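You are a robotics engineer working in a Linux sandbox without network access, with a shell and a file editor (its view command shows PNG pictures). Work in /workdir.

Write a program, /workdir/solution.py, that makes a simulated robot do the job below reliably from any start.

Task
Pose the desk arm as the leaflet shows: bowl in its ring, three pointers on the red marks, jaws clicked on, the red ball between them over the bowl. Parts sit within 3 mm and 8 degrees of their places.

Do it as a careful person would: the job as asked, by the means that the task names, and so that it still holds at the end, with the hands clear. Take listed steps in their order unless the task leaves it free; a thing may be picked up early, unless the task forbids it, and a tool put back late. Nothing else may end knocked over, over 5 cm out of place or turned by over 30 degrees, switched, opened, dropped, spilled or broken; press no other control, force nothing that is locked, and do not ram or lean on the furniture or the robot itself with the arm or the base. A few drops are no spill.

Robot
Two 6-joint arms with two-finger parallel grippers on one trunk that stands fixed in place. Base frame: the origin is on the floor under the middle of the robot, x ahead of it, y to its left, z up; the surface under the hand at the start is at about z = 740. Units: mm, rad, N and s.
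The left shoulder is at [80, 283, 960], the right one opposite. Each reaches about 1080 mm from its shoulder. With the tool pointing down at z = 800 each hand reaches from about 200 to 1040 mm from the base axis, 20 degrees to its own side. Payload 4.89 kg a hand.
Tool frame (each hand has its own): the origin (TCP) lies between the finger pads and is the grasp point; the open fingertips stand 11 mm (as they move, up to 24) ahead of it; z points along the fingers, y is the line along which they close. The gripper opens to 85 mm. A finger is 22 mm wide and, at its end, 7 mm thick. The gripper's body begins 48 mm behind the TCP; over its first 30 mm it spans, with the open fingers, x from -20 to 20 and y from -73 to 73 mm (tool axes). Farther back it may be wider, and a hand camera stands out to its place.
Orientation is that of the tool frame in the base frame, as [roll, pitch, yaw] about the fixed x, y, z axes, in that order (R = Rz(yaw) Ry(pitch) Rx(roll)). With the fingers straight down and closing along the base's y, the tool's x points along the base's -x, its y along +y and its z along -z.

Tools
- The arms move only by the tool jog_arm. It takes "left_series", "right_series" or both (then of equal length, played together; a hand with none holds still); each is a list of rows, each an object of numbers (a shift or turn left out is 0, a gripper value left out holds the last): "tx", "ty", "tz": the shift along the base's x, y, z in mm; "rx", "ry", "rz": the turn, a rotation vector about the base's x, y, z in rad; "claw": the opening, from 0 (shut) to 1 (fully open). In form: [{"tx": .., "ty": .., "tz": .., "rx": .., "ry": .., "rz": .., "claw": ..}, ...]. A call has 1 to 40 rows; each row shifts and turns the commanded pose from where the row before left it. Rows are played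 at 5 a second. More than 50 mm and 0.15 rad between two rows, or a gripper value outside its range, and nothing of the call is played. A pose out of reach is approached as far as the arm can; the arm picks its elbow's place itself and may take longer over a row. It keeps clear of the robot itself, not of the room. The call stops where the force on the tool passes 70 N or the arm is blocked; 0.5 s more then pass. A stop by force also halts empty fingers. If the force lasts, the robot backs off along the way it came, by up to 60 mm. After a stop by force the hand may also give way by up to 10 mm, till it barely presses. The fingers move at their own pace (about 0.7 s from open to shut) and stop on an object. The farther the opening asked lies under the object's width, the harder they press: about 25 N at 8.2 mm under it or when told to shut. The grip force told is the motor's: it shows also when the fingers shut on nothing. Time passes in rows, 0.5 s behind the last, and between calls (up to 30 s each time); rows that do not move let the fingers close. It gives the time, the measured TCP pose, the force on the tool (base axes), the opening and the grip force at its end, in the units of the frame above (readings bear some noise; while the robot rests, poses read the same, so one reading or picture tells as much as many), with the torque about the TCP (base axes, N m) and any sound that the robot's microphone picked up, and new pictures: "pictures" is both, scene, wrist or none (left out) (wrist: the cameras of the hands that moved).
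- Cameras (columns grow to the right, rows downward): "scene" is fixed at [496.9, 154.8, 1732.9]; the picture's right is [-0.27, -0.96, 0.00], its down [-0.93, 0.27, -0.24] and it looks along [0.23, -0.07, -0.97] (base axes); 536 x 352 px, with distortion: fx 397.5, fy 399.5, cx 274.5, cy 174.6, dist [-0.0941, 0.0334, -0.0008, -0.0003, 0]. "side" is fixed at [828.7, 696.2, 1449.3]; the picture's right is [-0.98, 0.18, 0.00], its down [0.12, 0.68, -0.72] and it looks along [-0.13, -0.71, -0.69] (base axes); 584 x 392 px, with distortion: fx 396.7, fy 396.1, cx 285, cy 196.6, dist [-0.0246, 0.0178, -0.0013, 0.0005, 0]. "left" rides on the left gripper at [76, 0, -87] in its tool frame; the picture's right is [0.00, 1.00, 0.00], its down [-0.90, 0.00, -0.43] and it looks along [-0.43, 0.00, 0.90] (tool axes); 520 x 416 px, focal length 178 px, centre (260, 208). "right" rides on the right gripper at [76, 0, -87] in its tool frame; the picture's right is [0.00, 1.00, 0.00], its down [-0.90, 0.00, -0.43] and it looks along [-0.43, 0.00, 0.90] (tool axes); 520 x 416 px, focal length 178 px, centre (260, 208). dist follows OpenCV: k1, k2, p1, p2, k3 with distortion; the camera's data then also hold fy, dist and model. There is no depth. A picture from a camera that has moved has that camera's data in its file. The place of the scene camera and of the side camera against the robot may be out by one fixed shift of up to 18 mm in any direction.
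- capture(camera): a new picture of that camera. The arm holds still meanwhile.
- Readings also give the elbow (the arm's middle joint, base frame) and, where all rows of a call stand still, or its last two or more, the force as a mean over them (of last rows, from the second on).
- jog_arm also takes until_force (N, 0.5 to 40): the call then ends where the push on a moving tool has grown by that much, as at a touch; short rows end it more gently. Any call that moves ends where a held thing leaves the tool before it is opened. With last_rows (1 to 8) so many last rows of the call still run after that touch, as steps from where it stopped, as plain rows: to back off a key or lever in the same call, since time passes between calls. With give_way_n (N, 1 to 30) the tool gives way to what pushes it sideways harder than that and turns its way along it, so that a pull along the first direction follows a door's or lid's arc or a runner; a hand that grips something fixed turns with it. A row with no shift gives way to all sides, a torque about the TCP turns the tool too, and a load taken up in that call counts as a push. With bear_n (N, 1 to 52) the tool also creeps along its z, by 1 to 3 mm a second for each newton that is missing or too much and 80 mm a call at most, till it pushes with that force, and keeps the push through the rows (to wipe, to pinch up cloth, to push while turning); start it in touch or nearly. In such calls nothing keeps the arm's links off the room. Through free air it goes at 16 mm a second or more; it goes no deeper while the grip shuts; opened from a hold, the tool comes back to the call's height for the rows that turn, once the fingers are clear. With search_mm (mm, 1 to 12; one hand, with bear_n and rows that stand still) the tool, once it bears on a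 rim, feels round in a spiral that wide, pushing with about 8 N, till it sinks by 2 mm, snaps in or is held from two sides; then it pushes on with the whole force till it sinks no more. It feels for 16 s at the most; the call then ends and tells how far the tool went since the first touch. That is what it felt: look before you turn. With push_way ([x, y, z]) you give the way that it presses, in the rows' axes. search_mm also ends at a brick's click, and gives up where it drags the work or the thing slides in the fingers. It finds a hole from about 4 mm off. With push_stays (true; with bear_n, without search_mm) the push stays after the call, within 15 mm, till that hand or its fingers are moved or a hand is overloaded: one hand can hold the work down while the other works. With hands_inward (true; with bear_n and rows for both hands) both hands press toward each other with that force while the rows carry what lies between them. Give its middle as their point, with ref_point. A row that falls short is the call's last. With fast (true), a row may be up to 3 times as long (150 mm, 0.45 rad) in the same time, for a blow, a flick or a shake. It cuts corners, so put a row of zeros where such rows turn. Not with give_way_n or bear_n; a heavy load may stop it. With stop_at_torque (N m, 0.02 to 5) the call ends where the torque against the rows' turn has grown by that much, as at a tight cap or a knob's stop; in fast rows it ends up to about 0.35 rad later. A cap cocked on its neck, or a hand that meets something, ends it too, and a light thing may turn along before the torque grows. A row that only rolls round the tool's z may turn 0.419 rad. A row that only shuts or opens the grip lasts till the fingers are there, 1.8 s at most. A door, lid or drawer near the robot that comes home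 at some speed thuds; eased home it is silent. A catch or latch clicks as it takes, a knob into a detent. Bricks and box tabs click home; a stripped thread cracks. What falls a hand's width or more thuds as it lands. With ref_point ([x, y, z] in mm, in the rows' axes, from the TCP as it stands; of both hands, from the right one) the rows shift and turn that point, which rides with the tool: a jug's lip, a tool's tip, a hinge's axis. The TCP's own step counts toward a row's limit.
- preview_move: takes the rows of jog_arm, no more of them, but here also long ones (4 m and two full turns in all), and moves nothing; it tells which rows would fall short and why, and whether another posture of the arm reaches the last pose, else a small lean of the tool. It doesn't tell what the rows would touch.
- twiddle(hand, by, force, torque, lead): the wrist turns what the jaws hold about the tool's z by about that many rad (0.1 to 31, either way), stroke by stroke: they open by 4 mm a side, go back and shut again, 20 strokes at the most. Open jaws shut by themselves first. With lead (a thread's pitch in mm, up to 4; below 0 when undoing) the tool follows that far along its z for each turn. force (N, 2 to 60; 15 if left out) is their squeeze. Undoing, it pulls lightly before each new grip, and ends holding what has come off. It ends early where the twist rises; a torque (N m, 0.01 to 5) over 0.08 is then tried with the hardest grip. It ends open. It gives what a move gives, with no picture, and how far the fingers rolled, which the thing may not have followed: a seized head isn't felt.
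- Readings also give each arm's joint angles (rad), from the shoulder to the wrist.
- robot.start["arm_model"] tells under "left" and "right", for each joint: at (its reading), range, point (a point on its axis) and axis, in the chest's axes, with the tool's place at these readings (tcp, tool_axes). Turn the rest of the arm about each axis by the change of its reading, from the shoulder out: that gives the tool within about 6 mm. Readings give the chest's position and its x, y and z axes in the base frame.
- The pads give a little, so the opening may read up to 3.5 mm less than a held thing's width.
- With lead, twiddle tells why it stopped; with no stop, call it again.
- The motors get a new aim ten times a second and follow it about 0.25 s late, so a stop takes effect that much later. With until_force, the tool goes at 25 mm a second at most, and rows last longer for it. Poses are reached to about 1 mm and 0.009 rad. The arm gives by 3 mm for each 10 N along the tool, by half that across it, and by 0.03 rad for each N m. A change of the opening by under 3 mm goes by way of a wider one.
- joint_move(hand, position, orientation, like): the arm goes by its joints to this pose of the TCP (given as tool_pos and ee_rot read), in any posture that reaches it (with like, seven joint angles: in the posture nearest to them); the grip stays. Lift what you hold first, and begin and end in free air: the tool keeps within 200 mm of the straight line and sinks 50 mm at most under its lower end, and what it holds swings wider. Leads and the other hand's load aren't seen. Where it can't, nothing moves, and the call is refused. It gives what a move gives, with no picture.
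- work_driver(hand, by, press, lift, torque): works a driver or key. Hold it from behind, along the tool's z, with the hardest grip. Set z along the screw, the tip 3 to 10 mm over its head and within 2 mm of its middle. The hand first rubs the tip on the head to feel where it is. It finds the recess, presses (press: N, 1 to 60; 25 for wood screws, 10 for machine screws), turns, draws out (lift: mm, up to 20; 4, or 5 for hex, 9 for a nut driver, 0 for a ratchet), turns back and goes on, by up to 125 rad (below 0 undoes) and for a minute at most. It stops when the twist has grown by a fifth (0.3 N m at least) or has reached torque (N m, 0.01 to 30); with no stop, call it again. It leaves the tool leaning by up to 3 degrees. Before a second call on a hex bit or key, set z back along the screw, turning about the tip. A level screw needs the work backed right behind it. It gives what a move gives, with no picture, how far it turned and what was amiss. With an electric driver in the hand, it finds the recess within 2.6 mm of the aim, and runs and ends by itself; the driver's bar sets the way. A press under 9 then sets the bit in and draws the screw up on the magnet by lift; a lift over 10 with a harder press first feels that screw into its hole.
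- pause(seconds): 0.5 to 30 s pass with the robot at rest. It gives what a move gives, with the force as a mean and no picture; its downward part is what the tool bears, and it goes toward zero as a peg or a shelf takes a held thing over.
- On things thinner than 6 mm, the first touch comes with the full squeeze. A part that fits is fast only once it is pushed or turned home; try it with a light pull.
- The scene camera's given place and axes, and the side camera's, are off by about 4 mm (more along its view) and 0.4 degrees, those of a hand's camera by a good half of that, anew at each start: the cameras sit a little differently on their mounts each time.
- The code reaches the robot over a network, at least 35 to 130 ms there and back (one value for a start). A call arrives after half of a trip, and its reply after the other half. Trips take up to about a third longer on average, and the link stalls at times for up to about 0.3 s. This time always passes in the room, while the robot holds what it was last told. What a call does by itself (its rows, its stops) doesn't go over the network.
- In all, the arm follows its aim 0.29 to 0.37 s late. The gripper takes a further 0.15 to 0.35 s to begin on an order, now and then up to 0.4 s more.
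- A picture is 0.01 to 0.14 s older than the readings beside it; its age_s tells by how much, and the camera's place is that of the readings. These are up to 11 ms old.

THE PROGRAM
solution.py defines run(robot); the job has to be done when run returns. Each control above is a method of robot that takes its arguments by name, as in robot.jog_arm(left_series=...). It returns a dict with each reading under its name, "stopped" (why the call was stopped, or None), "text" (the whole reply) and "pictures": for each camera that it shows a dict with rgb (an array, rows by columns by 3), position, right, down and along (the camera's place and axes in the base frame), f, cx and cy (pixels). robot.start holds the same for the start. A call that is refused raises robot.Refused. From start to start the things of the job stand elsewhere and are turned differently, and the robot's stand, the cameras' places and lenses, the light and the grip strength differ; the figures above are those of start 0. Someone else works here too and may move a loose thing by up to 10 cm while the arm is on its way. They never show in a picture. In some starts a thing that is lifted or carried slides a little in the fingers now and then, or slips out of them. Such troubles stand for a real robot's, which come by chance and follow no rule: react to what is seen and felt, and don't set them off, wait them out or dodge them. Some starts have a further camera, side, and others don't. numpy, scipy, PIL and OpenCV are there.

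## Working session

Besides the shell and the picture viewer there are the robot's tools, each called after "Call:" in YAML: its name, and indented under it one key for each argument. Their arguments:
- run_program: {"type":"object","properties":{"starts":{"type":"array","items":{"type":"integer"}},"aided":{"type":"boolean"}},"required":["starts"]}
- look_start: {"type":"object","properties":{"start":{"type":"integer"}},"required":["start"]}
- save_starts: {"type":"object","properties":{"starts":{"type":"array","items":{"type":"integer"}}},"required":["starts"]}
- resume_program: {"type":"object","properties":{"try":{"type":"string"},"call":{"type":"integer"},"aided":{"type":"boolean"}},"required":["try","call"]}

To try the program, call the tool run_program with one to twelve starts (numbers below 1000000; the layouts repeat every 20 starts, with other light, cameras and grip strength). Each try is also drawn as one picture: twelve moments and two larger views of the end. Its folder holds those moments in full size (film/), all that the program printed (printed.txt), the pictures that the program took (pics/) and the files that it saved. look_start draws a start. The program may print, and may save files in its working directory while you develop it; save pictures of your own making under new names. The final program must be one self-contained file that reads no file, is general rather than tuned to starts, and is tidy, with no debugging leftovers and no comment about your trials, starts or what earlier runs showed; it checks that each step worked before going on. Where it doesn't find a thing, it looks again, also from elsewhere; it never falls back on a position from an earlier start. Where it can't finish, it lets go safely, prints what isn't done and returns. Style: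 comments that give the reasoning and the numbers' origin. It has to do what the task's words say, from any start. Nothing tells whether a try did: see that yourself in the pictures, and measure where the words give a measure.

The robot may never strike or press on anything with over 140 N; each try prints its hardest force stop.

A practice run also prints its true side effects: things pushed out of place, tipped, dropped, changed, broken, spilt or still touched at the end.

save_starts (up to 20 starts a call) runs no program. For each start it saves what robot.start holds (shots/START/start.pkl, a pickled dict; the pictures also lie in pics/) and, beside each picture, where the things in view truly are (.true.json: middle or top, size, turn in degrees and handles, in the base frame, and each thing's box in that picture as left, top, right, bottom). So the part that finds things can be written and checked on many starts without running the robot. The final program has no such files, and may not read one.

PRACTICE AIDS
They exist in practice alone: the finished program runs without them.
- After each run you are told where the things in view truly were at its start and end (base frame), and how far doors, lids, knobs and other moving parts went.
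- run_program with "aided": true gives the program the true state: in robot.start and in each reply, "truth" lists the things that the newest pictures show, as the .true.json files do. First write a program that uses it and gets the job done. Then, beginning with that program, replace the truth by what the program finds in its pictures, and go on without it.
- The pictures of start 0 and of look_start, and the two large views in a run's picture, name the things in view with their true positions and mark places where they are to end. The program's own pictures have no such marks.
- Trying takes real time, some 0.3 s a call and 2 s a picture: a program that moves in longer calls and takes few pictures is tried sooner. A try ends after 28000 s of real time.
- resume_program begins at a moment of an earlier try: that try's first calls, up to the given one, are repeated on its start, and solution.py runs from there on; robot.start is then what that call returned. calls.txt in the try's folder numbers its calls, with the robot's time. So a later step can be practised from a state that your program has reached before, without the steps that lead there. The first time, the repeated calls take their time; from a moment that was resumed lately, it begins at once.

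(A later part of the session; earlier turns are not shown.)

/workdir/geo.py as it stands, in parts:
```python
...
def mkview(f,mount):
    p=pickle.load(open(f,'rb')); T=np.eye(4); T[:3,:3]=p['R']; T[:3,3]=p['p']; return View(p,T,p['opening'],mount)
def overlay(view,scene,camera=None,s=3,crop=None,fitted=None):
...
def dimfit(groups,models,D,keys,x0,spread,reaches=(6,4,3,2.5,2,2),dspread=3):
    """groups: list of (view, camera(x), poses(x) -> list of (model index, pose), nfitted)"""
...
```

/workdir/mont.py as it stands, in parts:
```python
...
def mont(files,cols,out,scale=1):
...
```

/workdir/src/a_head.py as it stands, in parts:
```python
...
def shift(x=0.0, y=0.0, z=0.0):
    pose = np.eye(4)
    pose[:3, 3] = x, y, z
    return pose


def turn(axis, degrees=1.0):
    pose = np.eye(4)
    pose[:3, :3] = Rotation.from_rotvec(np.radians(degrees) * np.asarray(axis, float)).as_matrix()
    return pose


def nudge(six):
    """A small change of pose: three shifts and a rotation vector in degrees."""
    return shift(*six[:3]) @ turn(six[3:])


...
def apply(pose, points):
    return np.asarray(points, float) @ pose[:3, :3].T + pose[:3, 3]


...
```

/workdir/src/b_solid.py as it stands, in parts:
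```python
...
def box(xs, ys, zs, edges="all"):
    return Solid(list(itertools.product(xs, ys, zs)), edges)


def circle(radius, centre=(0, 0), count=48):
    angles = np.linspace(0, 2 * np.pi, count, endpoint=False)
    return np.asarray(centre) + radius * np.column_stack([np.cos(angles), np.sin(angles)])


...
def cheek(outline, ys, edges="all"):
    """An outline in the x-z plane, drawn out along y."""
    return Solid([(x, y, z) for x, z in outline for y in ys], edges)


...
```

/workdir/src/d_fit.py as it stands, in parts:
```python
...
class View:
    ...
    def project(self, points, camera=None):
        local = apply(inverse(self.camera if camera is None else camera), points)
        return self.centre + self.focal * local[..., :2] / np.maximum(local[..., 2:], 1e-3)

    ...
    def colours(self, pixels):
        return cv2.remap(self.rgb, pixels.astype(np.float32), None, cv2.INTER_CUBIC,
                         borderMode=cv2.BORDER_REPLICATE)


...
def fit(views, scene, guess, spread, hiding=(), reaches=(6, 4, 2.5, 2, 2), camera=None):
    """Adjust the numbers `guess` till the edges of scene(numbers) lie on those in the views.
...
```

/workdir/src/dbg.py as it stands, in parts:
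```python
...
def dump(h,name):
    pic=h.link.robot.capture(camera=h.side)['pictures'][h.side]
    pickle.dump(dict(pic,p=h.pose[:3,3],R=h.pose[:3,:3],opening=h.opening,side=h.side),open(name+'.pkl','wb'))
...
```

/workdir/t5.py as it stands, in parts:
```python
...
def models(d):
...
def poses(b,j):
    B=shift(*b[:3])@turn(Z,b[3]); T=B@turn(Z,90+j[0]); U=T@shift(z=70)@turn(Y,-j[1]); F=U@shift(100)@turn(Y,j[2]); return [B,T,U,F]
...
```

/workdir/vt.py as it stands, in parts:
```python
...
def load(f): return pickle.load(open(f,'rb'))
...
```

```bash
cd /workdir; cat src/e6.py; cat t7.py t8.py mont.py pm.py ik.py vt.py; ls runs/008_start14 runs/008_start5 runs/007_start7 runs/006_start7; python3 -c "
import pickle;print({k:round(float(v),2) for k,v in pickle.load(open('D3.pkl','rb')).items()})"
```

```text
def run(robot):
    link=Link(robot); L,R=Hand(link,'left'),Hand(link,'right')
    o=robot.capture(camera='scene'); print(o.keys())
    P=np.array(truth(robot.start,'arm turntable')['pivot']); P[2]=740
    park={h:tool_pose((430,h.sign*450,1020)) for h in (L,R)}
    for h in (L,R): h.move(park[h])
    k=0
    def shot(h,t,yaw,lean,d,name):
        g=viewpoint(t,yaw,lean,d); r=h.route(g,920)
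        if h.reaches(*r): h.move(*r); dump(h,name)
        else: print(name,robot.preview_move(**{h.side+'_series':h.rows(h.pose,g,400,60)}))
    for h in (R,L):
        s=h.side[0]
        shot(h,(700,h.sign*150,740),0,25,450,s+'ov')
        for yaw in (-120,-60,0,60,120):
            shot(h,P+[10,90,30],yaw,20 if abs(yaw)<100 else 0,230,f'{s}b{yaw}')
            shot(h,P+[70,120,75],yaw,35 if abs(yaw)<100 else 0,140,f'{s}c{yaw}')
        shot(h,P+[-52,193,10],0,0,170,s+'ring')
        if h is R:
            B=np.array(truth(robot.start,'target bowl')['centre'])
            for yaw,lean in ((0,0),(0,30),(80,30),(-80,50)): shot(h,B,yaw,lean,200,f'w{yaw}_{lean}')
        else:
            for n in ('orange jaw','white jaw','red trial ball'):
                B=np.array(truth(robot.start,n)['centre'])
                for yaw,lean in ((0,0),(-90,0),(0,35),(-90,35),(90,20)): shot(h,B,yaw,lean,135,f'{n[0]}j{yaw}_{lean}')
        h.move(*h.route(park[h],950))
__name__='x'; exec(open('t5.py').read())
import glob
D,_=pickle.load(open('D2.pkl','rb')); M=models(D)
piv={14:(615,-155),5:(665,-55),9:(715,-5)}
G=[];k=0;VV={};x0=[]
for s in piv:
    for h in 'rl':
        V=[mkview(f,np.zeros(6)) for f in sorted(glob.glob(f'runs/008_start{s}/{h}[bc]*.pkl')+glob.glob(f'runs/008_start{s}/{h}ring.pkl'))]
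        n,q=fit(V,lambda n:list(zip(M,poses([*piv[s],740,0],[-30,0,0]))),[0]*6,[3]*3+[1]*3,camera=lambda v,n:v.camera@nudge(n),reaches=(12,8,6,4,3,2,2))
        print(n,q); x0+=list(n)
        for v in V:
            G.append((v,lambda n,v=v,k=k:v.given@nudge(n[6*k:6*k+6]),lambda n,s=s:list(enumerate(poses([*piv[s],740,0],[-30,0,0]))),4))
        VV[k]=v; k+=1
x,D=dimfit(G,models,D,[k for k in D if k not in('u1',)],x0,([3]*3+[.5]*3)*6,reaches=(3,3,2,2,2))
for k,v in VV.items():
    M=inverse(v.tool)@v.given@nudge(x[6*k:6*k+6]); print(x[6*k:6*k+6],M[:3,3],Rotation.from_matrix(M[:3,:3]).as_euler('xyz',True))
pickle.dump((D,x),open('D3.pkl','wb'))
__name__='x'; exec(open('t5.py').read())
import glob
D,X0=pickle.load(open('D3.pkl','rb')); M=models(D)
piv={14:(615,-155),5:(665,-55),9:(715,-5)}
k=0; ims=[]
for s in piv:
    for h in 'rl':
      if k in (0,1,2,4):
        for f in sorted(glob.glob(f'runs/008_start{s}/{h}[bc]*.pkl')):
            v=mkview(f,X0[6*k:6*k+6])
            n,q=fit([v],lambda n:list(zip(M,poses([*piv[s],740,0],[-30,0,0]))),[0]*6,[3]*3+[1]*3,camera=lambda v,n:v.camera@nudge(n),reaches=(4,2,2))
            c=np.array([*piv[s],800])+[30,70,0]
            d=apply(v.camera@inverse(v.camera@nudge(n)),c)-c
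            print(s,f.split('/')[-1],n,round(q,2),'world err',d)
            if k in (0,4) and f[-7:] in ("rb0.pkl","rc0.pkl"): ims.append(overlay(v,list(zip(M,poses([*piv[s],740,0],[-30,0,0]))),s=2,crop=(30,0,490,260)))
      k+=1
mont(ims,2,'v/m.png')
import cv2,sys,numpy as np
def mont(files,cols,out,scale=1):
    ims=[cv2.imread(f) if isinstance(f,str) else f for f in files]
    ims=[cv2.resize(i,None,fx=scale,fy=scale,interpolation=cv2.INTER_CUBIC) for i in ims]
    h=max(i.shape[0] for i in ims); w=max(i.shape[1] for i in ims)
    rows=(len(ims)+cols-1)//cols
    M=np.zeros((rows*h,cols*w,3),np.uint8)
    for k,i in enumerate(ims):
        r,c=divmod(k,cols); M[r*h:r*h+i.shape[0],c*w:c*w+i.shape[1]]=i
    cv2.imwrite(out,M)
if __name__=='__main__':
    mont(sys.argv[4:],int(sys.argv[2]),sys.argv[1],float(sys.argv[3]))
import sys,pickle,cv2,numpy as np
from mont import mont
# pm.py out cols scale rot crop(x0,y0,x1,y1) files
out,cols,scale,rot,crop=sys.argv[1:6]
ims=[]
for f in sys.argv[6:]:
    im=pickle.load(open(f,'rb'))['rgb'][...,::-1] if f.endswith('pkl') else cv2.imread(f)
    if crop!='-':
        x0,y0,x1,y1=map(int,crop.split(',')); im=im[y0:y1,x0:x1]
    if rot=='1': im=im[::-1,::-1]
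    ims.append(np.ascontiguousarray(im))
mont(ims,int(cols),out,float(scale))
import numpy as np,pickle
from scipy.spatial.transform import Rotation as Rot
from scipy.optimize import least_squares
M=pickle.load(open('/workdir/shots/0/start.pkl','rb'))['arm_model']
def fk(side,q,full=False):
    m=M[side]; R=np.eye(3); t=np.zeros(3); pts=[]
    for i in range(7):
        ax=np.array(m['axis'][i]); p=np.array(m['point'][i]); pts.append(R@p+t+[0,0,960])
        Ri=Rot.from_rotvec(ax*(q[i]-m['at'][i])).as_matrix()
        t=t+R@(p-Ri@p); R=R@Ri
    P=R@np.array(m['tcp'])+t+[0,0,960]; T=R@np.array(m['tool_axes']).T
    return (P,T,pts) if full else (P,T)
def ik(side,P,T,q0=None):
    q0=np.array(M[side]['at'] if q0 is None else q0,float)
    def f(q):
        p,R=fk(side,q); return np.r_[p-P,300*Rot.from_matrix(R@T.T).as_rotvec()]
    lo,hi=np.array(M[side]['range']).T; lo=lo.copy();hi=hi.copy(); lo[2]=-1e-3;hi[2]=1e-3
    r=least_squares(f,np.clip(q0,lo+1e-4,hi-1e-4),bounds=(lo,hi)); return r.x,np.linalg.norm(r.fun)
import pickle,cv2,numpy as np
np.set_printoptions(precision=2,suppress=True,linewidth=160)
def load(f): return pickle.load(open(f,'rb'))
def proj(pic,P):
    d=np.asarray(P,float)-pic['position']; z=d@pic['along']
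    return np.stack([pic['cx']+pic['f']*(d@pic['right'])/z,pic['cy']+pic['f']*(d@pic['down'])/z],-1)
def ray(pic,u,v):
    d=pic['along']+pic['right']*(u-pic['cx'])/pic['f']+pic['down']*(v-pic['cy'])/pic['f']; return d/np.linalg.norm(d)
def tri(obs):
    A=np.zeros((3,3));b=np.zeros(3)
    for pic,u,v in obs:
        d=ray(pic,u,v);M=np.eye(3)-np.outer(d,d);A+=M;b+=M@pic['position']
    P=np.linalg.solve(A,b); return P,[np.linalg.norm(proj(p,P)-[u,v]) for p,u,v in obs]
def rect(pic,o,ex,ey,xr,yr,s=6,grid=10,off=0.5):
    xs=np.arange(xr[0],xr[1],1/s); ys=np.arange(yr[1],yr[0],-1/s)
    X,Y=np.meshgrid(xs,ys); P=np.asarray(o,float)+X[...,None]*np.asarray(ex)+Y[...,None]*np.asarray(ey)
    uv=(proj(pic,P)-off).astype(np.float32)
    im=cv2.remap(np.ascontiguousarray(pic['rgb'][...,::-1]),uv[...,0],uv[...,1],cv2.INTER_CUBIC)
    im=(255*(im/255.)**0.7).astype(np.uint8)
    if grid:
        ov=im.copy()
        for x in range(int(np.ceil(xr[0]/grid))*grid,int(xr[1]),grid):
            c=int(round((x-xr[0])*s)); cv2.line(ov,(c,0),(c,im.shape[0]),(0,255,0),1); cv2.putText(im,str(x),(c+2,12),0,.4,(255,0,255),1);cv2.putText(ov,str(x),(c+2,12),0,.4,(255,0,255),1)
        for y in range(int(np.ceil(yr[0]/grid))*grid,int(yr[1]),grid):
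            r=int(round((yr[1]-y)*s)); cv2.line(ov,(0,r),(im.shape[1],r),(0,255,0),1); cv2.putText(im,str(y),(2,r-2),0,.4,(255,0,255),1);cv2.putText(ov,str(y),(2,r-2),0,.4,(255,0,255),1)
        im=cv2.addWeighted(im,.7,ov,.3,0)
    return im
runs/006_start7:
calls.txt
film
film.png
g0.pkl
g1.pkl
g2.pkl
pics
printed.txt
solution.py

runs/007_start7:
calls.txt
film
film.png
k0.pkl
k1.pkl
k2.pkl
k3.pkl
k4.pkl
k5.pkl
pics
printed.txt
s0.pkl
s14.pkl
s19.pkl
s4.pkl
s9.pkl
solution.py

runs/008_start14:
calls.txt
film
film.png
lb-120.pkl
lb-60.pkl
lb0.pkl
lb120.pkl
lb60.pkl
lc-120.pkl
lc-60.pkl
lc0.pkl
lc120.pkl
lc60.pkl
lov.pkl
lring.pkl
oj-90_0.pkl
oj-90_35.pkl
oj0_0.pkl
oj0_35.pkl
oj90_20.pkl
pics
printed.txt
rb-120.pkl
rb-60.pkl
rb0.pkl
rb120.pkl
rb60.pkl
rc-120.pkl
rc-60.pkl
rc0.pkl
rc120.pkl
rc60.pkl
rj-90_0.pkl
rj-90_35.pkl
rj0_0.pkl
rj0_35.pkl
rj90_20.pkl
rov.pkl
rring.pkl
solution.py
w-80_50.pkl
w0_0.pkl
w0_30.pkl
w80_30.pkl
wj-90_0.pkl
wj-90_35.pkl
wj0_0.pkl
wj0_35.pkl
wj90_20.pkl

runs/008_start5:
calls.txt
film
film.png
lb-120.pkl
lb-60.pkl
lb0.pkl
lb120.pkl
lb60.pkl
lc-120.pkl
lc-60.pkl
lc0.pkl
lc120.pkl
lc60.pkl
lov.pkl
lring.pkl
oj-90_0.pkl
oj-90_35.pkl
oj0_0.pkl
oj0_35.pkl
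oj90_20.pkl
pics
printed.txt
rb-120.pkl
rb-60.pkl
rb0.pkl
rb120.pkl
rb60.pkl
rc-120.pkl
rc-60.pkl
rc0.pkl
rc120.pkl
rc60.pkl
rj-90_0.pkl
rj-90_35.pkl
rj0_0.pkl
rj0_35.pkl
rj90_20.pkl
rov.pkl
rring.pkl
solution.py
w-80_50.pkl
w0_0.pkl
w0_30.pkl
w80_30.pkl
wj-90_0.pkl
wj-90_35.pkl
wj0_0.pkl
wj0_35.pkl
wj90_20.pklTraceback (most recent call last):
  File "<string>", line 2, in <module>
    import pickle;print({k:round(float(v),2) for k,v in pickle.load(open('D3.pkl','rb')).items()})
                                                        ^^^^^^^^^^^^^^^^^^^^^^^^^^^^^^^^^^^^^^
AttributeError: 'tuple' object has no attribute 'items'
```

View /workdir/start0/pics/000_scene.png

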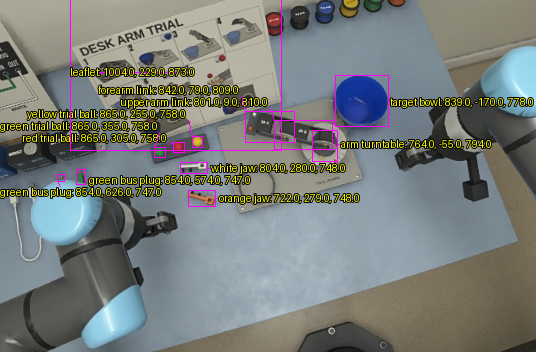

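```bash
cd /workdir; python3 pm.py v/m.png 2 1.6 0 0,0,520,260 runs/008_start{14,5,9}/{lov,rov}.pkl; python3 pm.py v/m2.png 4 2.2 0 160,30,360,230 runs/008_start14/{o,w}j{0_0,-90_0,0_35,-90_35}.pkl runs/008_start5/rj{0_0,-90_0,0_35,-90_35}.pkl; python3 -c "
import pickle;print({k:round(float(v),2) for k,v in pickle.load(open('D3.pkl','rb'))[0].items()})"
```

```text
{'px0': -107.01, 'px1': 128.6, 'py0': -71.54, 'py1': 251.44, 'pz': 8.13, 'rx': -51.26, 'ry': 192.07, 'ro': 47.79, 'ri': 40.84, 'rz': 10.5, 'dr': 57.95, 'dz': 31.55, 'mt': 44.08, 'mf': 56.62, 'mw': 13.26, 'tr': 32.89, 'tz': 39.36, 'pt': 45.57, 'pw': 9.19, 'ptz': 35.88, 'b2a': 16.04, 'b2l': 15.57, 'b2z': 83.35, 'sr': 30.07, 'sl0': 15.95, 'sl1': 17.09, 'ul0': 18.03, 'ul1': 20.94, 'ur': 11.79, 'u1': 100.0, 'b3a0': 45.18, 'b3a1': 113.3, 'b3l': 17.69, 'b3z': 13.37, 'el0': 21.27, 'el1': 22.36, 'fl0': 23.05, 'fl1': 25.94, 'f1': 54.87, 'b4a0': 36.26, 'b4a1': 71.78, 'b4l': 22.55, 'b4z': 13.04, 'la': 97.35, 'll': 29.8, 'lz': -7.35, 'lz0': -12.26, 'pa': 85.7, 'pl': 18.97, 'ph': 3.89, 'pz1': 3.54, 'qt': 23.44, 'qw': 10.04, 'kt': 21.39, 'kf': 29.93, 'kw': 6.42}
```

View /workdir/v/m.png

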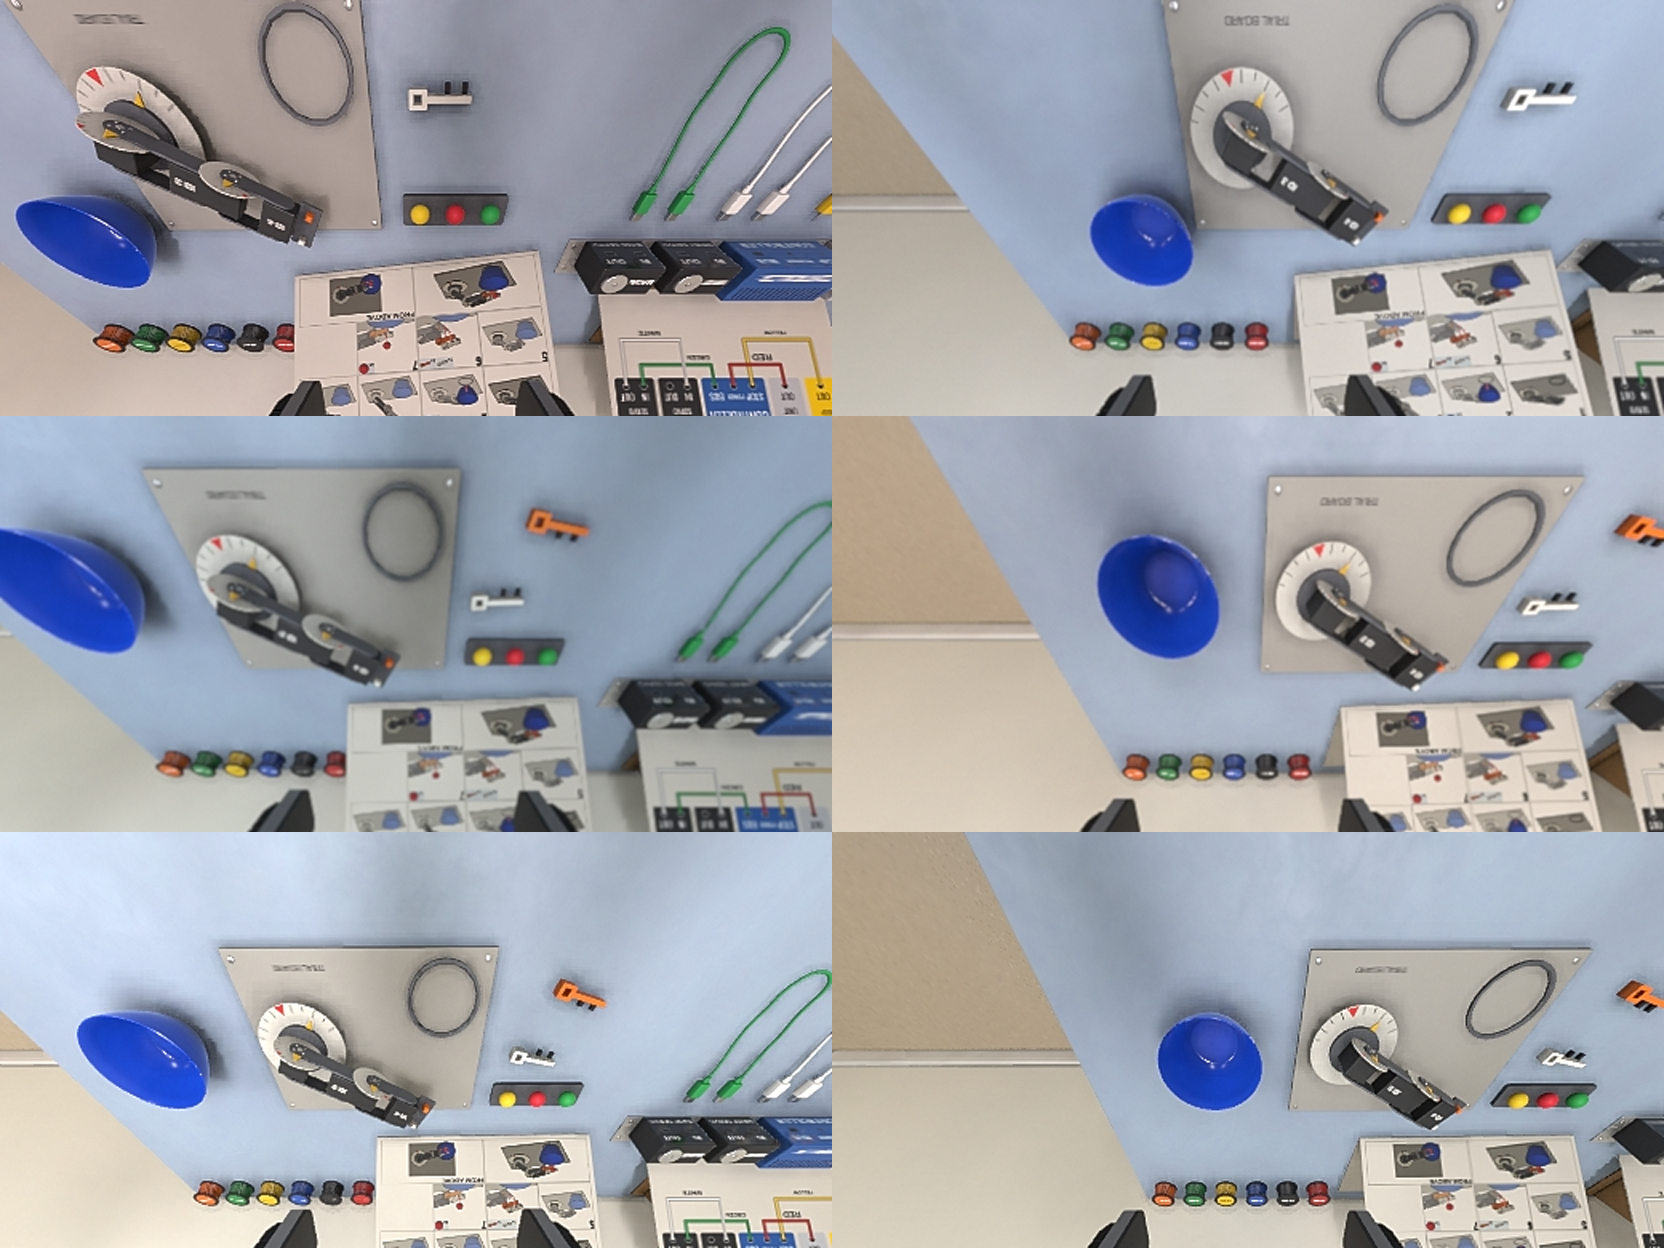

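View /workdir/v/m2.png

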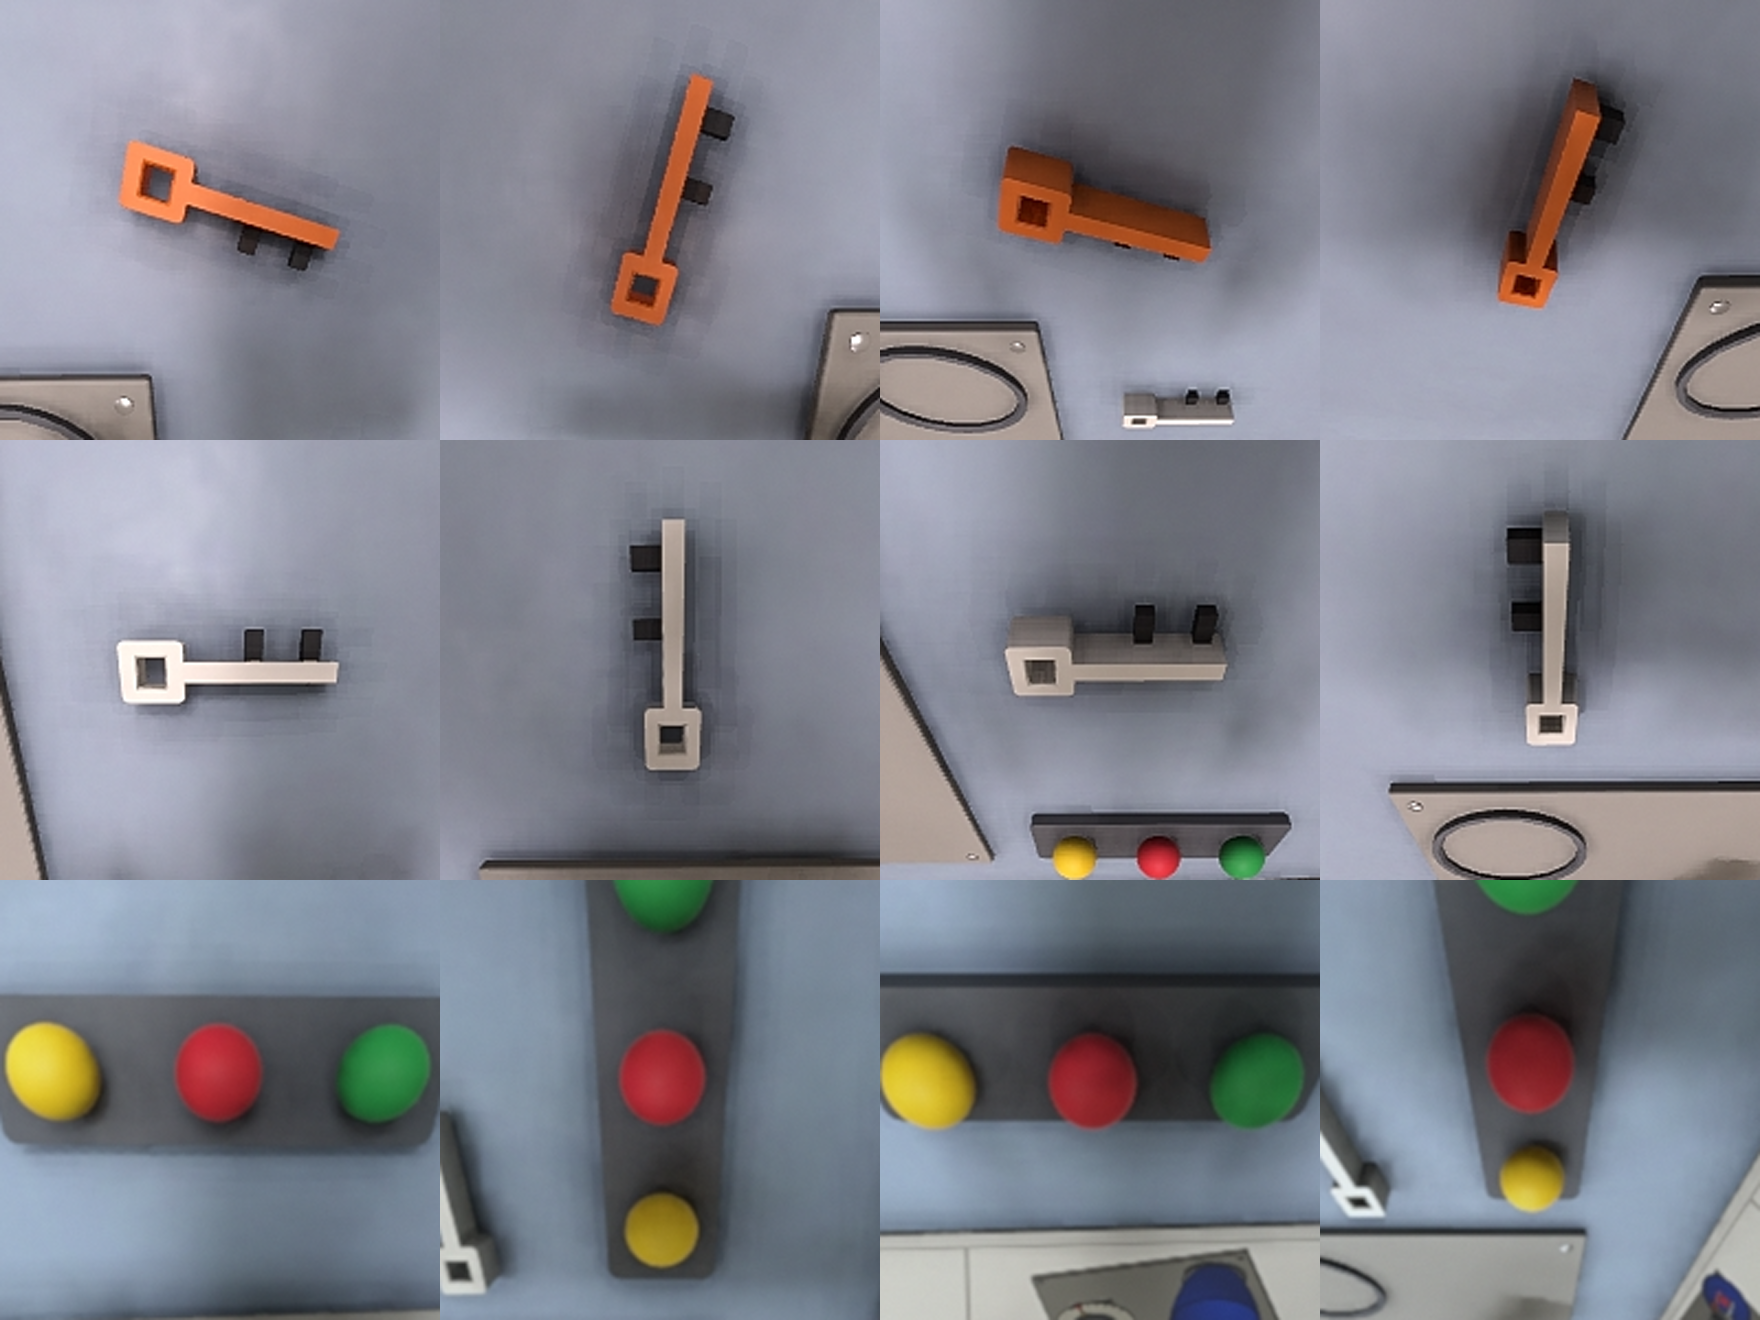

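```bash
cd /workdir; cat > t9.py <<'EOF'
__name__='x'; exec(open('t5.py').read())
import glob
D,X0=pickle.load(open('D3.pkl','rb')); M=models(D)
piv={14:(615,-155),5:(665,-55),9:(715,-5)}
G=[];k=0;x0=[];sp=[]
for s in piv:
    for h in 'rl':
        V=[mkview(f,np.zeros(6)) for f in sorted(glob.glob(f'runs/008_start{s}/{h}[bc]*.pkl')+glob.glob(f'runs/008_start{s}/{h}ring.pkl'))]
        x0+=list(X0[6*k:6*k+6])+[*piv[s],740,0]; sp+=[3]*3+[.5]*3+[2,2,.3,.3]
        for v in V:
            G.append((v,lambda n,v=v,k=k:v.given@nudge(n[10*k:10*k+6]),lambda n,k=k:list(enumerate(poses(n[10*k+6:10*k+10],[-30,0,0]))),4))
        k+=1
x,D=dimfit(G,models,D,[k for k in D if k not in('u1',)],x0,sp,reaches=(3,2,2,2))
print(x.reshape(-1,10))
pickle.dump((D,x),open('D4.pkl','wb'))
EOF
time python3 t9.py; grep -i -A3 "jaw\|bowl\|red trial" runs/008_start14/printed.txt | head -30; python3 - <<'EOF'
import json,glob
for s in (14,5,9):
    t=json.load(open(glob.glob(f'/workdir/shots/{s}/pics/*scene.true.json')[0]))
    t=t if isinstance(t,list) else t.get('things',t)
    for o in t:
        if any(k in o['name'] for k in ('jaw','bowl','red trial','turntable','ring','link')): print(s,{k:v for k,v in o.items() if k!='box'})
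EOF
```

```text
3 hit 0.761 med 0.23
2 hit 0.777 med 0.218
2 hit 0.779 med 0.216
2 hit 0.781 med 0.216
[  -0.93   -0.07   -6.23    0.02    0.06    0.12  615.97 -155.36  740.37    0.07   -2.17   -2.01   -4.43    0.08    0.07    0.06  614.76 -155.4   739.76    0.05    3.68
   -1.5     0.65    0.13    0.04    0.12  665.14  -54.29  740.97   -0.05    0.59    1.42    0.64   -0.13    0.02   -0.14  664.93  -55.52  739.97   -0.05    0.9    -0.98
   -1.93   -0.09   -0.03    0.04  715.07   -4.28  740.71   -0.04    0.28    0.2     1.6    -0.19   -0.29    0.27  714.84   -5.23  740.17    0.01]
px0=-107.08, px1=128.59, py0=-71.73, py1=251.62, pz=7.88, rx=-51.41, ry=192.01, ro=47.64, ri=40.78, rz=9.80, dr=58.00, dz=31.38, mt=44.13, mf=56.59, mw=13.24, tr=32.90, tz=39.19, pt=45.68, pw=8.89, ptz=35.74, b2a=16.12, b2l=15.41, b2z=83.35, sr=30.07, sl0=15.95, sl1=17.17, ul0=18.03, ul1=20.96, ur=11.71, b3a0=45.44, b3a1=113.53, b3l=17.66, b3z=13.42, el0=21.34, el1=22.43, fl0=23.06, fl1=25.94, f1=55.27, b4a0=36.48, b4a1=71.68, b4l=22.69, b4z=12.80, la=97.91, ll=29.80, lz=-7.61, lz0=-12.42, pa=86.18, pl=19.04, ph=3.91, pz1=3.32, qt=23.60, qw=10.00, kt=22.41, kf=29.15, kw=5.84
[[  -0.93   -0.07   -6.23    0.02    0.06    0.12  615.97 -155.36  740.37    0.07]
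 [  -2.17   -2.01   -4.43    0.08    0.07    0.06  614.76 -155.4   739.76    0.05]
 [   3.68   -1.5     0.65    0.13    0.04    0.12  665.14  -54.29  740.97   -0.05]
 [   0.59    1.42    0.64   -0.13    0.02   -0.14  664.93  -55.52  739.97   -0.05]
 [   0.9    -0.98   -1.93   -0.09   -0.03    0.04  715.07   -4.28  740.71   -0.04]
 [   0.28    0.2     1.6    -0.19   -0.29    0.27  714.84   -5.23  740.17    0.01]]
14 {'name': 'target bowl', 'centre': [733.0, -291.0, 778.0], 'size': [134.0, 131.0, 77.0], 'yaw': -9.0, 'tilt': 0, 'foot_top_z': [740.0, 817.0]}
14 {'name': 'red trial ball', 'centre': [715.0, 205.0, 758.0], 'size': [26.0, 26.0, 26.0], 'yaw': 90.0, 'tilt': 0, 'foot_top_z': [744.0, 771.0]}
14 {'name': 'orange jaw', 'centre': [447.0, 129.0, 748.0], 'size': [64.0, 50.0, 16.0], 'yaw': 104.0, 'tilt': 0, 'foot_top_z': [740.0, 756.0]}
14 {'name': 'white jaw', 'centre': [584.0, 174.0, 748.0], 'size': [66.0, 44.0, 16.0], 'yaw': 120.0, 'tilt': 0, 'foot_top_z': [740.0, 756.0]}
14 {'name': 'arm turntable', 'centre': [614.0, -155.0, 794.0], 'moves': 'turns', 'axis': [0.0, 0.0, 1.0], 'pivot': [615.0, -155.0, 773.0], 'now': -30.0, 'shut_open': [-60.0, 75.0]}
14 {'name': 'upper arm link', 'centre': [651.0, -91.0, 810.0], 'moves': 'turns', 'axis': [0.87, -0.5, 0.0], 'pivot': [615.0, -155.0, 810.0], 'now': -0.0, 'shut_open': [-5.0, 100.0]}
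14 {'name': 'forearm link', 'centre': [692.0, -21.0, 809.0], 'moves': 'turns', 'axis': [-0.87, 0.5, 0.0], 'pivot': [665.0, -68.0, 810.0], 'now': 0.0, 'shut_open': [-20.0, 90.0]}
5 {'name': 'target bowl', 'centre': [657.0, -248.0, 778.0], 'size': [134.0, 131.0, 77.0], 'yaw': 80.0, 'tilt': 0, 'foot_top_z': [740.0, 817.0]}
5 {'name': 'red trial ball', 'centre': [765.0, 305.0, 758.0], 'size': [26.0, 26.0, 26.0], 'yaw': 90.0, 'tilt': 0, 'foot_top_z': [744.0, 771.0]}
5 {'name': 'orange jaw', 'centre': [604.0, 312.0, 748.0], 'size': [64.0, 50.0, 16.0], 'yaw': 111.0, 'tilt': 0, 'foot_top_z': [740.0, 756.0]}
5 {'name': 'white jaw', 'centre': [683.0, 260.0, 748.0], 'size': [66.0, 44.0, 16.0], 'yaw': 122.0, 'tilt': 0, 'foot_top_z': [740.0, 756.0]}
5 {'name': 'arm turntable', 'centre': [664.0, -55.0, 794.0], 'moves': 'turns', 'axis': [0.0, 0.0, 1.0], 'pivot': [665.0, -55.0, 773.0], 'now': -30.0, 'shut_open': [-60.0, 75.0]}
5 {'name': 'upper arm link', 'centre': [701.0, 9.0, 810.0], 'moves': 'turns', 'axis': [0.87, -0.5, 0.0], 'pivot': [665.0, -55.0, 810.0], 'now': -0.0, 'shut_open': [-5.0, 100.0]}
5 {'name': 'forearm link', 'centre': [742.0, 79.0, 809.0], 'moves': 'turns', 'axis': [-0.87, 0.5, 0.0], 'pivot': [715.0, 32.0, 810.0], 'now': 0.0, 'shut_open': [-20.0, 90.0]}
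9 {'name': 'target bowl', 'centre': [718.0, -199.0, 778.0], 'size': [134.0, 131.0, 77.0], 'yaw': -103.0, 'tilt': 0, 'foot_top_z': [740.0, 817.0]}
9 {'name': 'red trial ball', 'centre': [815.0, 355.0, 758.0], 'size': [26.0, 26.0, 26.0], 'yaw': 90.0, 'tilt': 0, 'foot_top_z': [744.0, 771.0]}
9 {'name': 'orange jaw', 'centre': [659.0, 362.0, 748.0], 'size': [64.0, 50.0, 16.0], 'yaw': 105.0, 'tilt': 0, 'foot_top_z': [740.0, 756.0]}
9 {'name': 'white jaw', 'centre': [743.0, 327.0, 748.0], 'size': [66.0, 44.0, 16.0], 'yaw': 108.0, 'tilt': 0, 'foot_top_z': [740.0, 756.0]}
9 {'name': 'arm turntable', 'centre': [714.0, -5.0, 794.0], 'moves': 'turns', 'axis': [0.0, 0.0, 1.0], 'pivot': [715.0, -5.0, 773.0], 'now': -30.0, 'shut_open': [-60.0, 75.0]}
9 {'name': 'upper arm link', 'centre': [751.0, 59.0, 810.0], 'moves': 'turns', 'axis': [0.87, -0.5, 0.0], 'pivot': [715.0, -5.0, 810.0], 'now': -0.0, 'shut_open': [-5.0, 100.0]}
9 {'name': 'forearm link', 'centre': [792.0, 129.0, 809.0], 'moves': 'turns', 'axis': [-0.87, 0.5, 0.0], 'pivot': [765.0, 82.0, 810.0], 'now': 0.0, 'shut_open': [-20.0, 90.0]}
real	1m37.140s
user	1m36.402s
sys	0m1.376s
```

```bash
cd /workdir; cat > t10.py <<'EOF'
__name__='x'; exec(open('t5.py').read())
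import glob
D,X0=pickle.load(open('D4.pkl','rb')); M=models(D); X0=X0.reshape(-1,10)
ims=[]
for k,f in ((1,'14/lring'),(5,'9/lring'),(1,'14/lc0'),(5,'9/lb-60'),(5,'9/wj0_35'),(1,'14/wj-90_35')):
    v=mkview(f'runs/008_start{f}.pkl',X0[k,:6]); B=poses(X0[k,6:],[0,0,0])[0]
    s=5; xs=np.arange(-115,15,1/s); ys=np.arange(257,127,-1/s); Xg,Yg=np.meshgrid(xs,ys)
    P=apply(B,np.stack([Xg,Yg,0*Xg+12],-1)); im=v.colours(v.project(P)).clip(0,255).astype(np.uint8)[...,::-1].copy()
    for r in (42,47): cv2.circle(im,(int((-51.4+115)*s),int((257-192)*s)),r*s,(0,255,0),1)
    ims.append(im)
mont(ims,3,'v/m.png')
EOF
python3 t10.py
```

```text
(no output)
```

View /workdir/v/m.png

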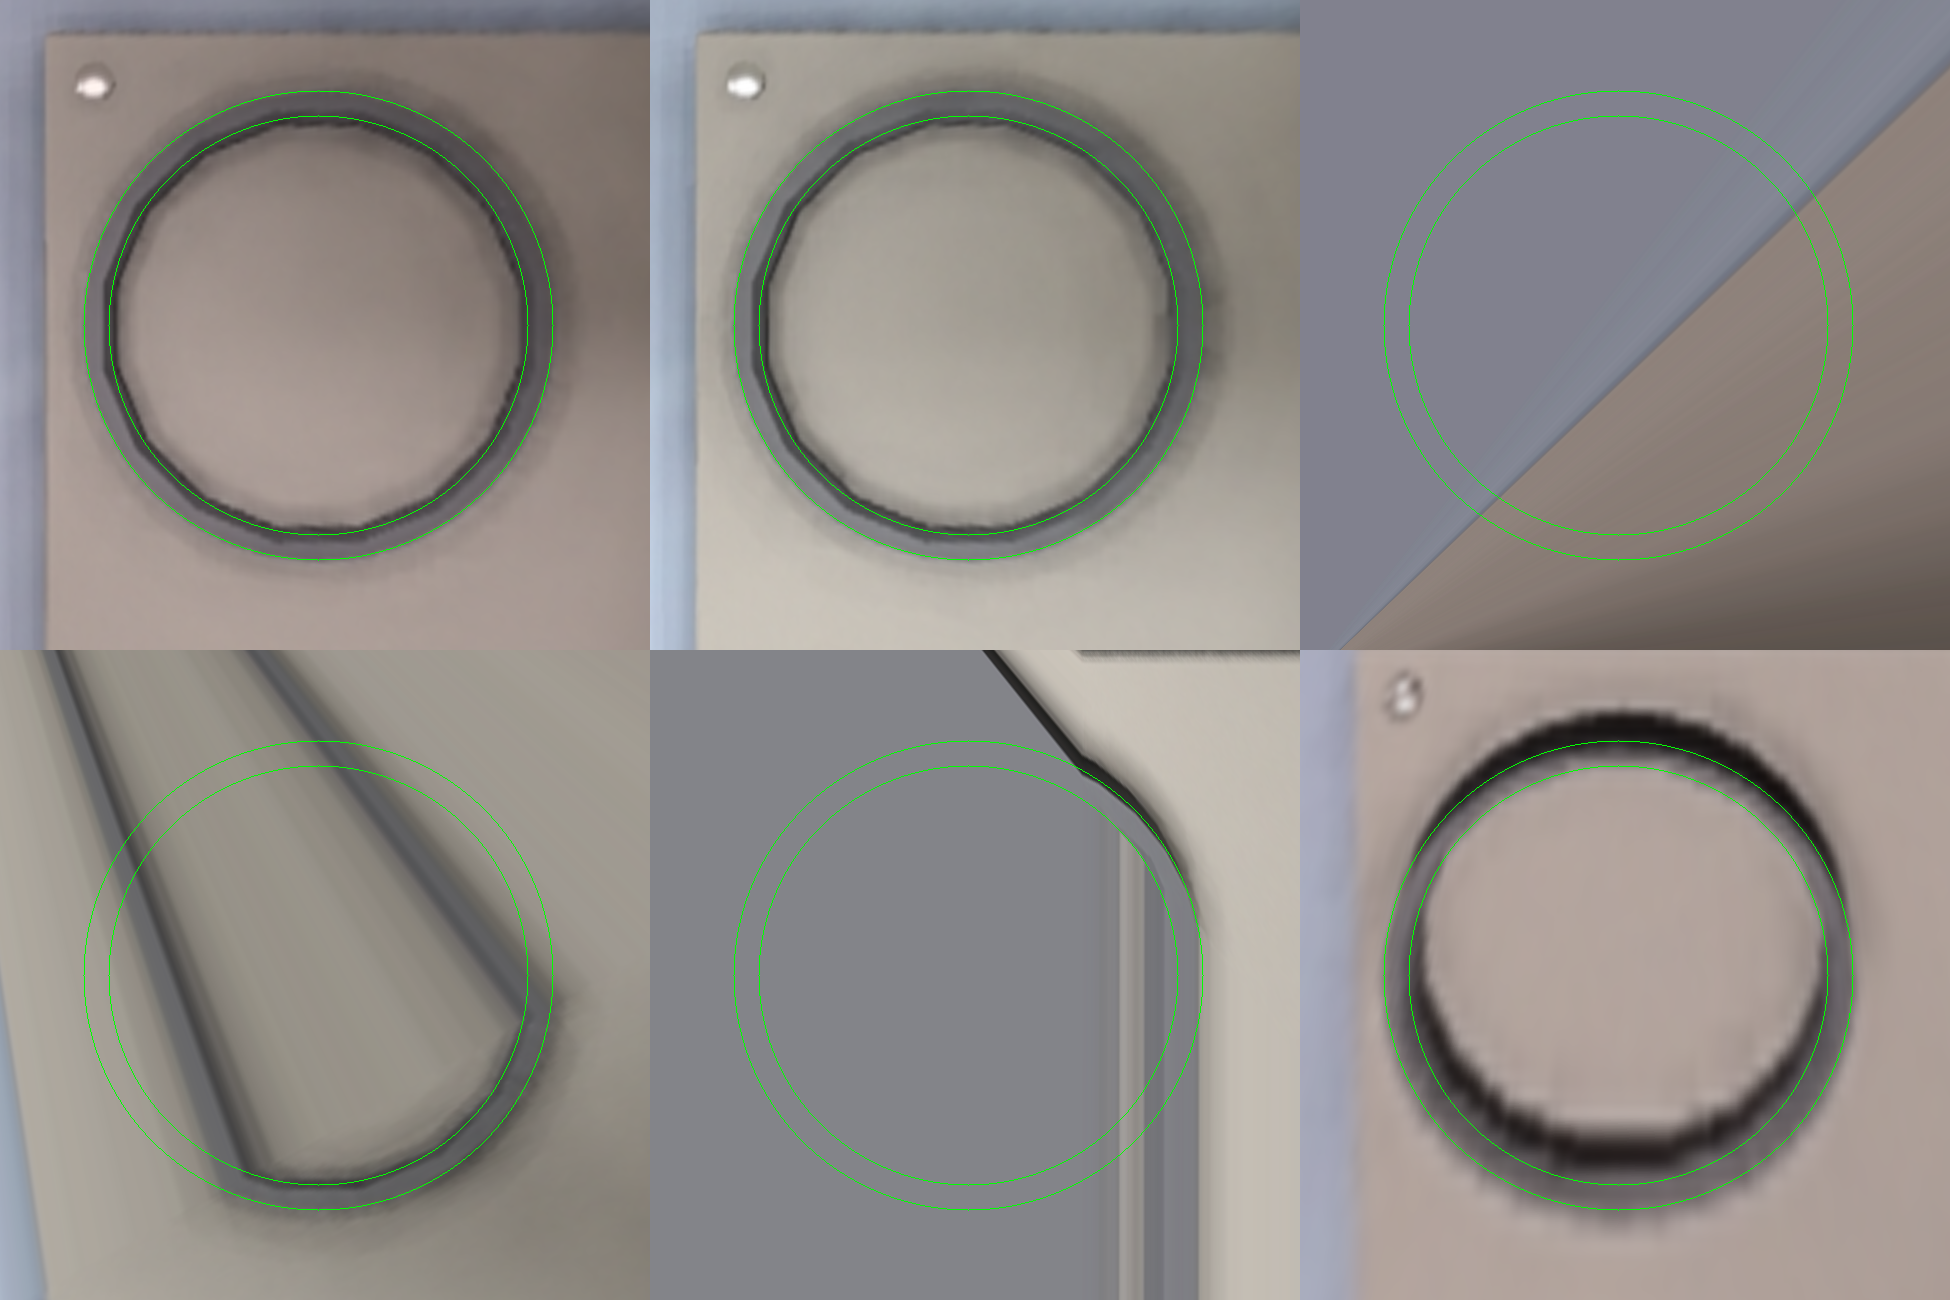

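```bash
cd /workdir; cat > t11.py <<'EOF'
__name__='x'; exec(open('t5.py').read())
import glob
D,X0=pickle.load(open('D4.pkl','rb')); X0=X0.reshape(-1,10)
J=dict(h0=-9.5,h1=10.5,hw=9,H=16,ho=4.7,bl=59,bt=3,bz0=0,bz1=16,p1=33.5,p2=52.7,pr=3.2,pz=3.2,pl=12,bc=1.5)
def jm(d):
    g=type('G',(),d); out=[]
    for s in (-1,1):
        c=1.0
        hub=[(x,y) for x0,sx in ((g.h0,1),(g.h1,-1)) for sy in(1,-1) for x,y in ((x0,sy*(g.hw-c)),(x0+sx*c,sy*g.hw))]
        out.append([box((g.h0,g.h1),(-g.hw,g.hw),(0,g.H)),box((-g.ho,g.ho),(-g.ho,g.ho),(g.H+.1,g.H+.15),'outline'),
          cheek([(g.h1+.1,g.bz0),(g.bl,g.bz0),(g.bl,g.bz1),(g.h1+.1,g.bz1)],(-g.bt,g.bt))]+
          [cheek(circle(g.pr,(p,g.pz),12),(s*(g.bt+.1),s*g.pl),'outline') for p in (g.p1,g.p2)])
    return out
T={(14,'o'):(447,129,104),(14,'w'):(584,174,120),(5,'o'):(604,312,111),(5,'w'):(683,260,122),(9,'o'):(659,362,105),(9,'w'):(743,327,108)}
K={14:1,5:3,9:5}; G=[];x0=[];M=jm(J);VV=[]
for k,((s,c),(x,y,a)) in enumerate(T.items()):
    V=[mkview(f,X0[K[s],:6]) for f in sorted(glob.glob(f'runs/008_start{s}/{c}j*.pkl'))]
    a-=30; m=int(c=='w'); g=[x-24*np.cos(np.radians(a)),y-24*np.sin(np.radians(a)),740,a]
    n,q=fit(V,lambda n:[(M[m],shift(*n[:3])@turn(Z,n[3]))],g,[5,5,1,5],reaches=(10,6,4,3,2,2)); print(s,c,n,q)
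    x0+=list(n)
    for v in V: G.append((v,lambda n,v=v:v.camera,lambda n,k=k,m=m:[(m,shift(*n[4*k:4*k+3])@turn(Z,n[4*k+3]))],1))
x,J=dimfit(G,jm,J,[k for k in J if k!='bc'],x0,[3,3,.1,3]*6,reaches=(3,3,2,2,2))
M=jm(J)
mont([overlay(v,[(M[m],P) for m,P in ps(x)],s=5,crop=(205,55,315,190)) for v,c,ps,_ in G[0:10]+G[20:25]],5,'v/m.png',.7)
pickle.dump((J,x),open('J1.pkl','wb'))
EOF
python3 t11.py
```

```text
14 o [438.97 106.06 739.68  73.79] 0.904093567251462
14 w [585.61 150.35 739.96  90.39] 0.8797348484848485
5 o [598.55 287.8  739.93  80.74] 0.8659384309831182
5 w [685.44 236.09 739.93  91.69] 0.8409542743538767
9 o [651.6  339.4  739.77  74.64] 0.8996763754045307
9 w [739.94 303.6  739.72  78.39] 0.8816986855409504
3 hit 0.8 med 0.195
3 hit 0.805 med 0.195
2 hit 0.807 med 0.189
2 hit 0.806 med 0.188
2 hit 0.804 med 0.19
[439.09 106.41 739.68  73.82 585.62 150.74 739.98  90.36 598.61 288.2  739.96  80.81 685.45 236.55 739.92  91.64 651.72 339.78 739.77  74.68 740.02 303.98 739.75  78.41]
h0=-9.87, h1=10.00, hw=8.98, H=15.83, ho=4.46, bl=58.03, bt=3.05, bz0=0.55, bz1=15.99, p1=32.67, p2=51.67, pr=3.61, pz=3.14, pl=12.29
```

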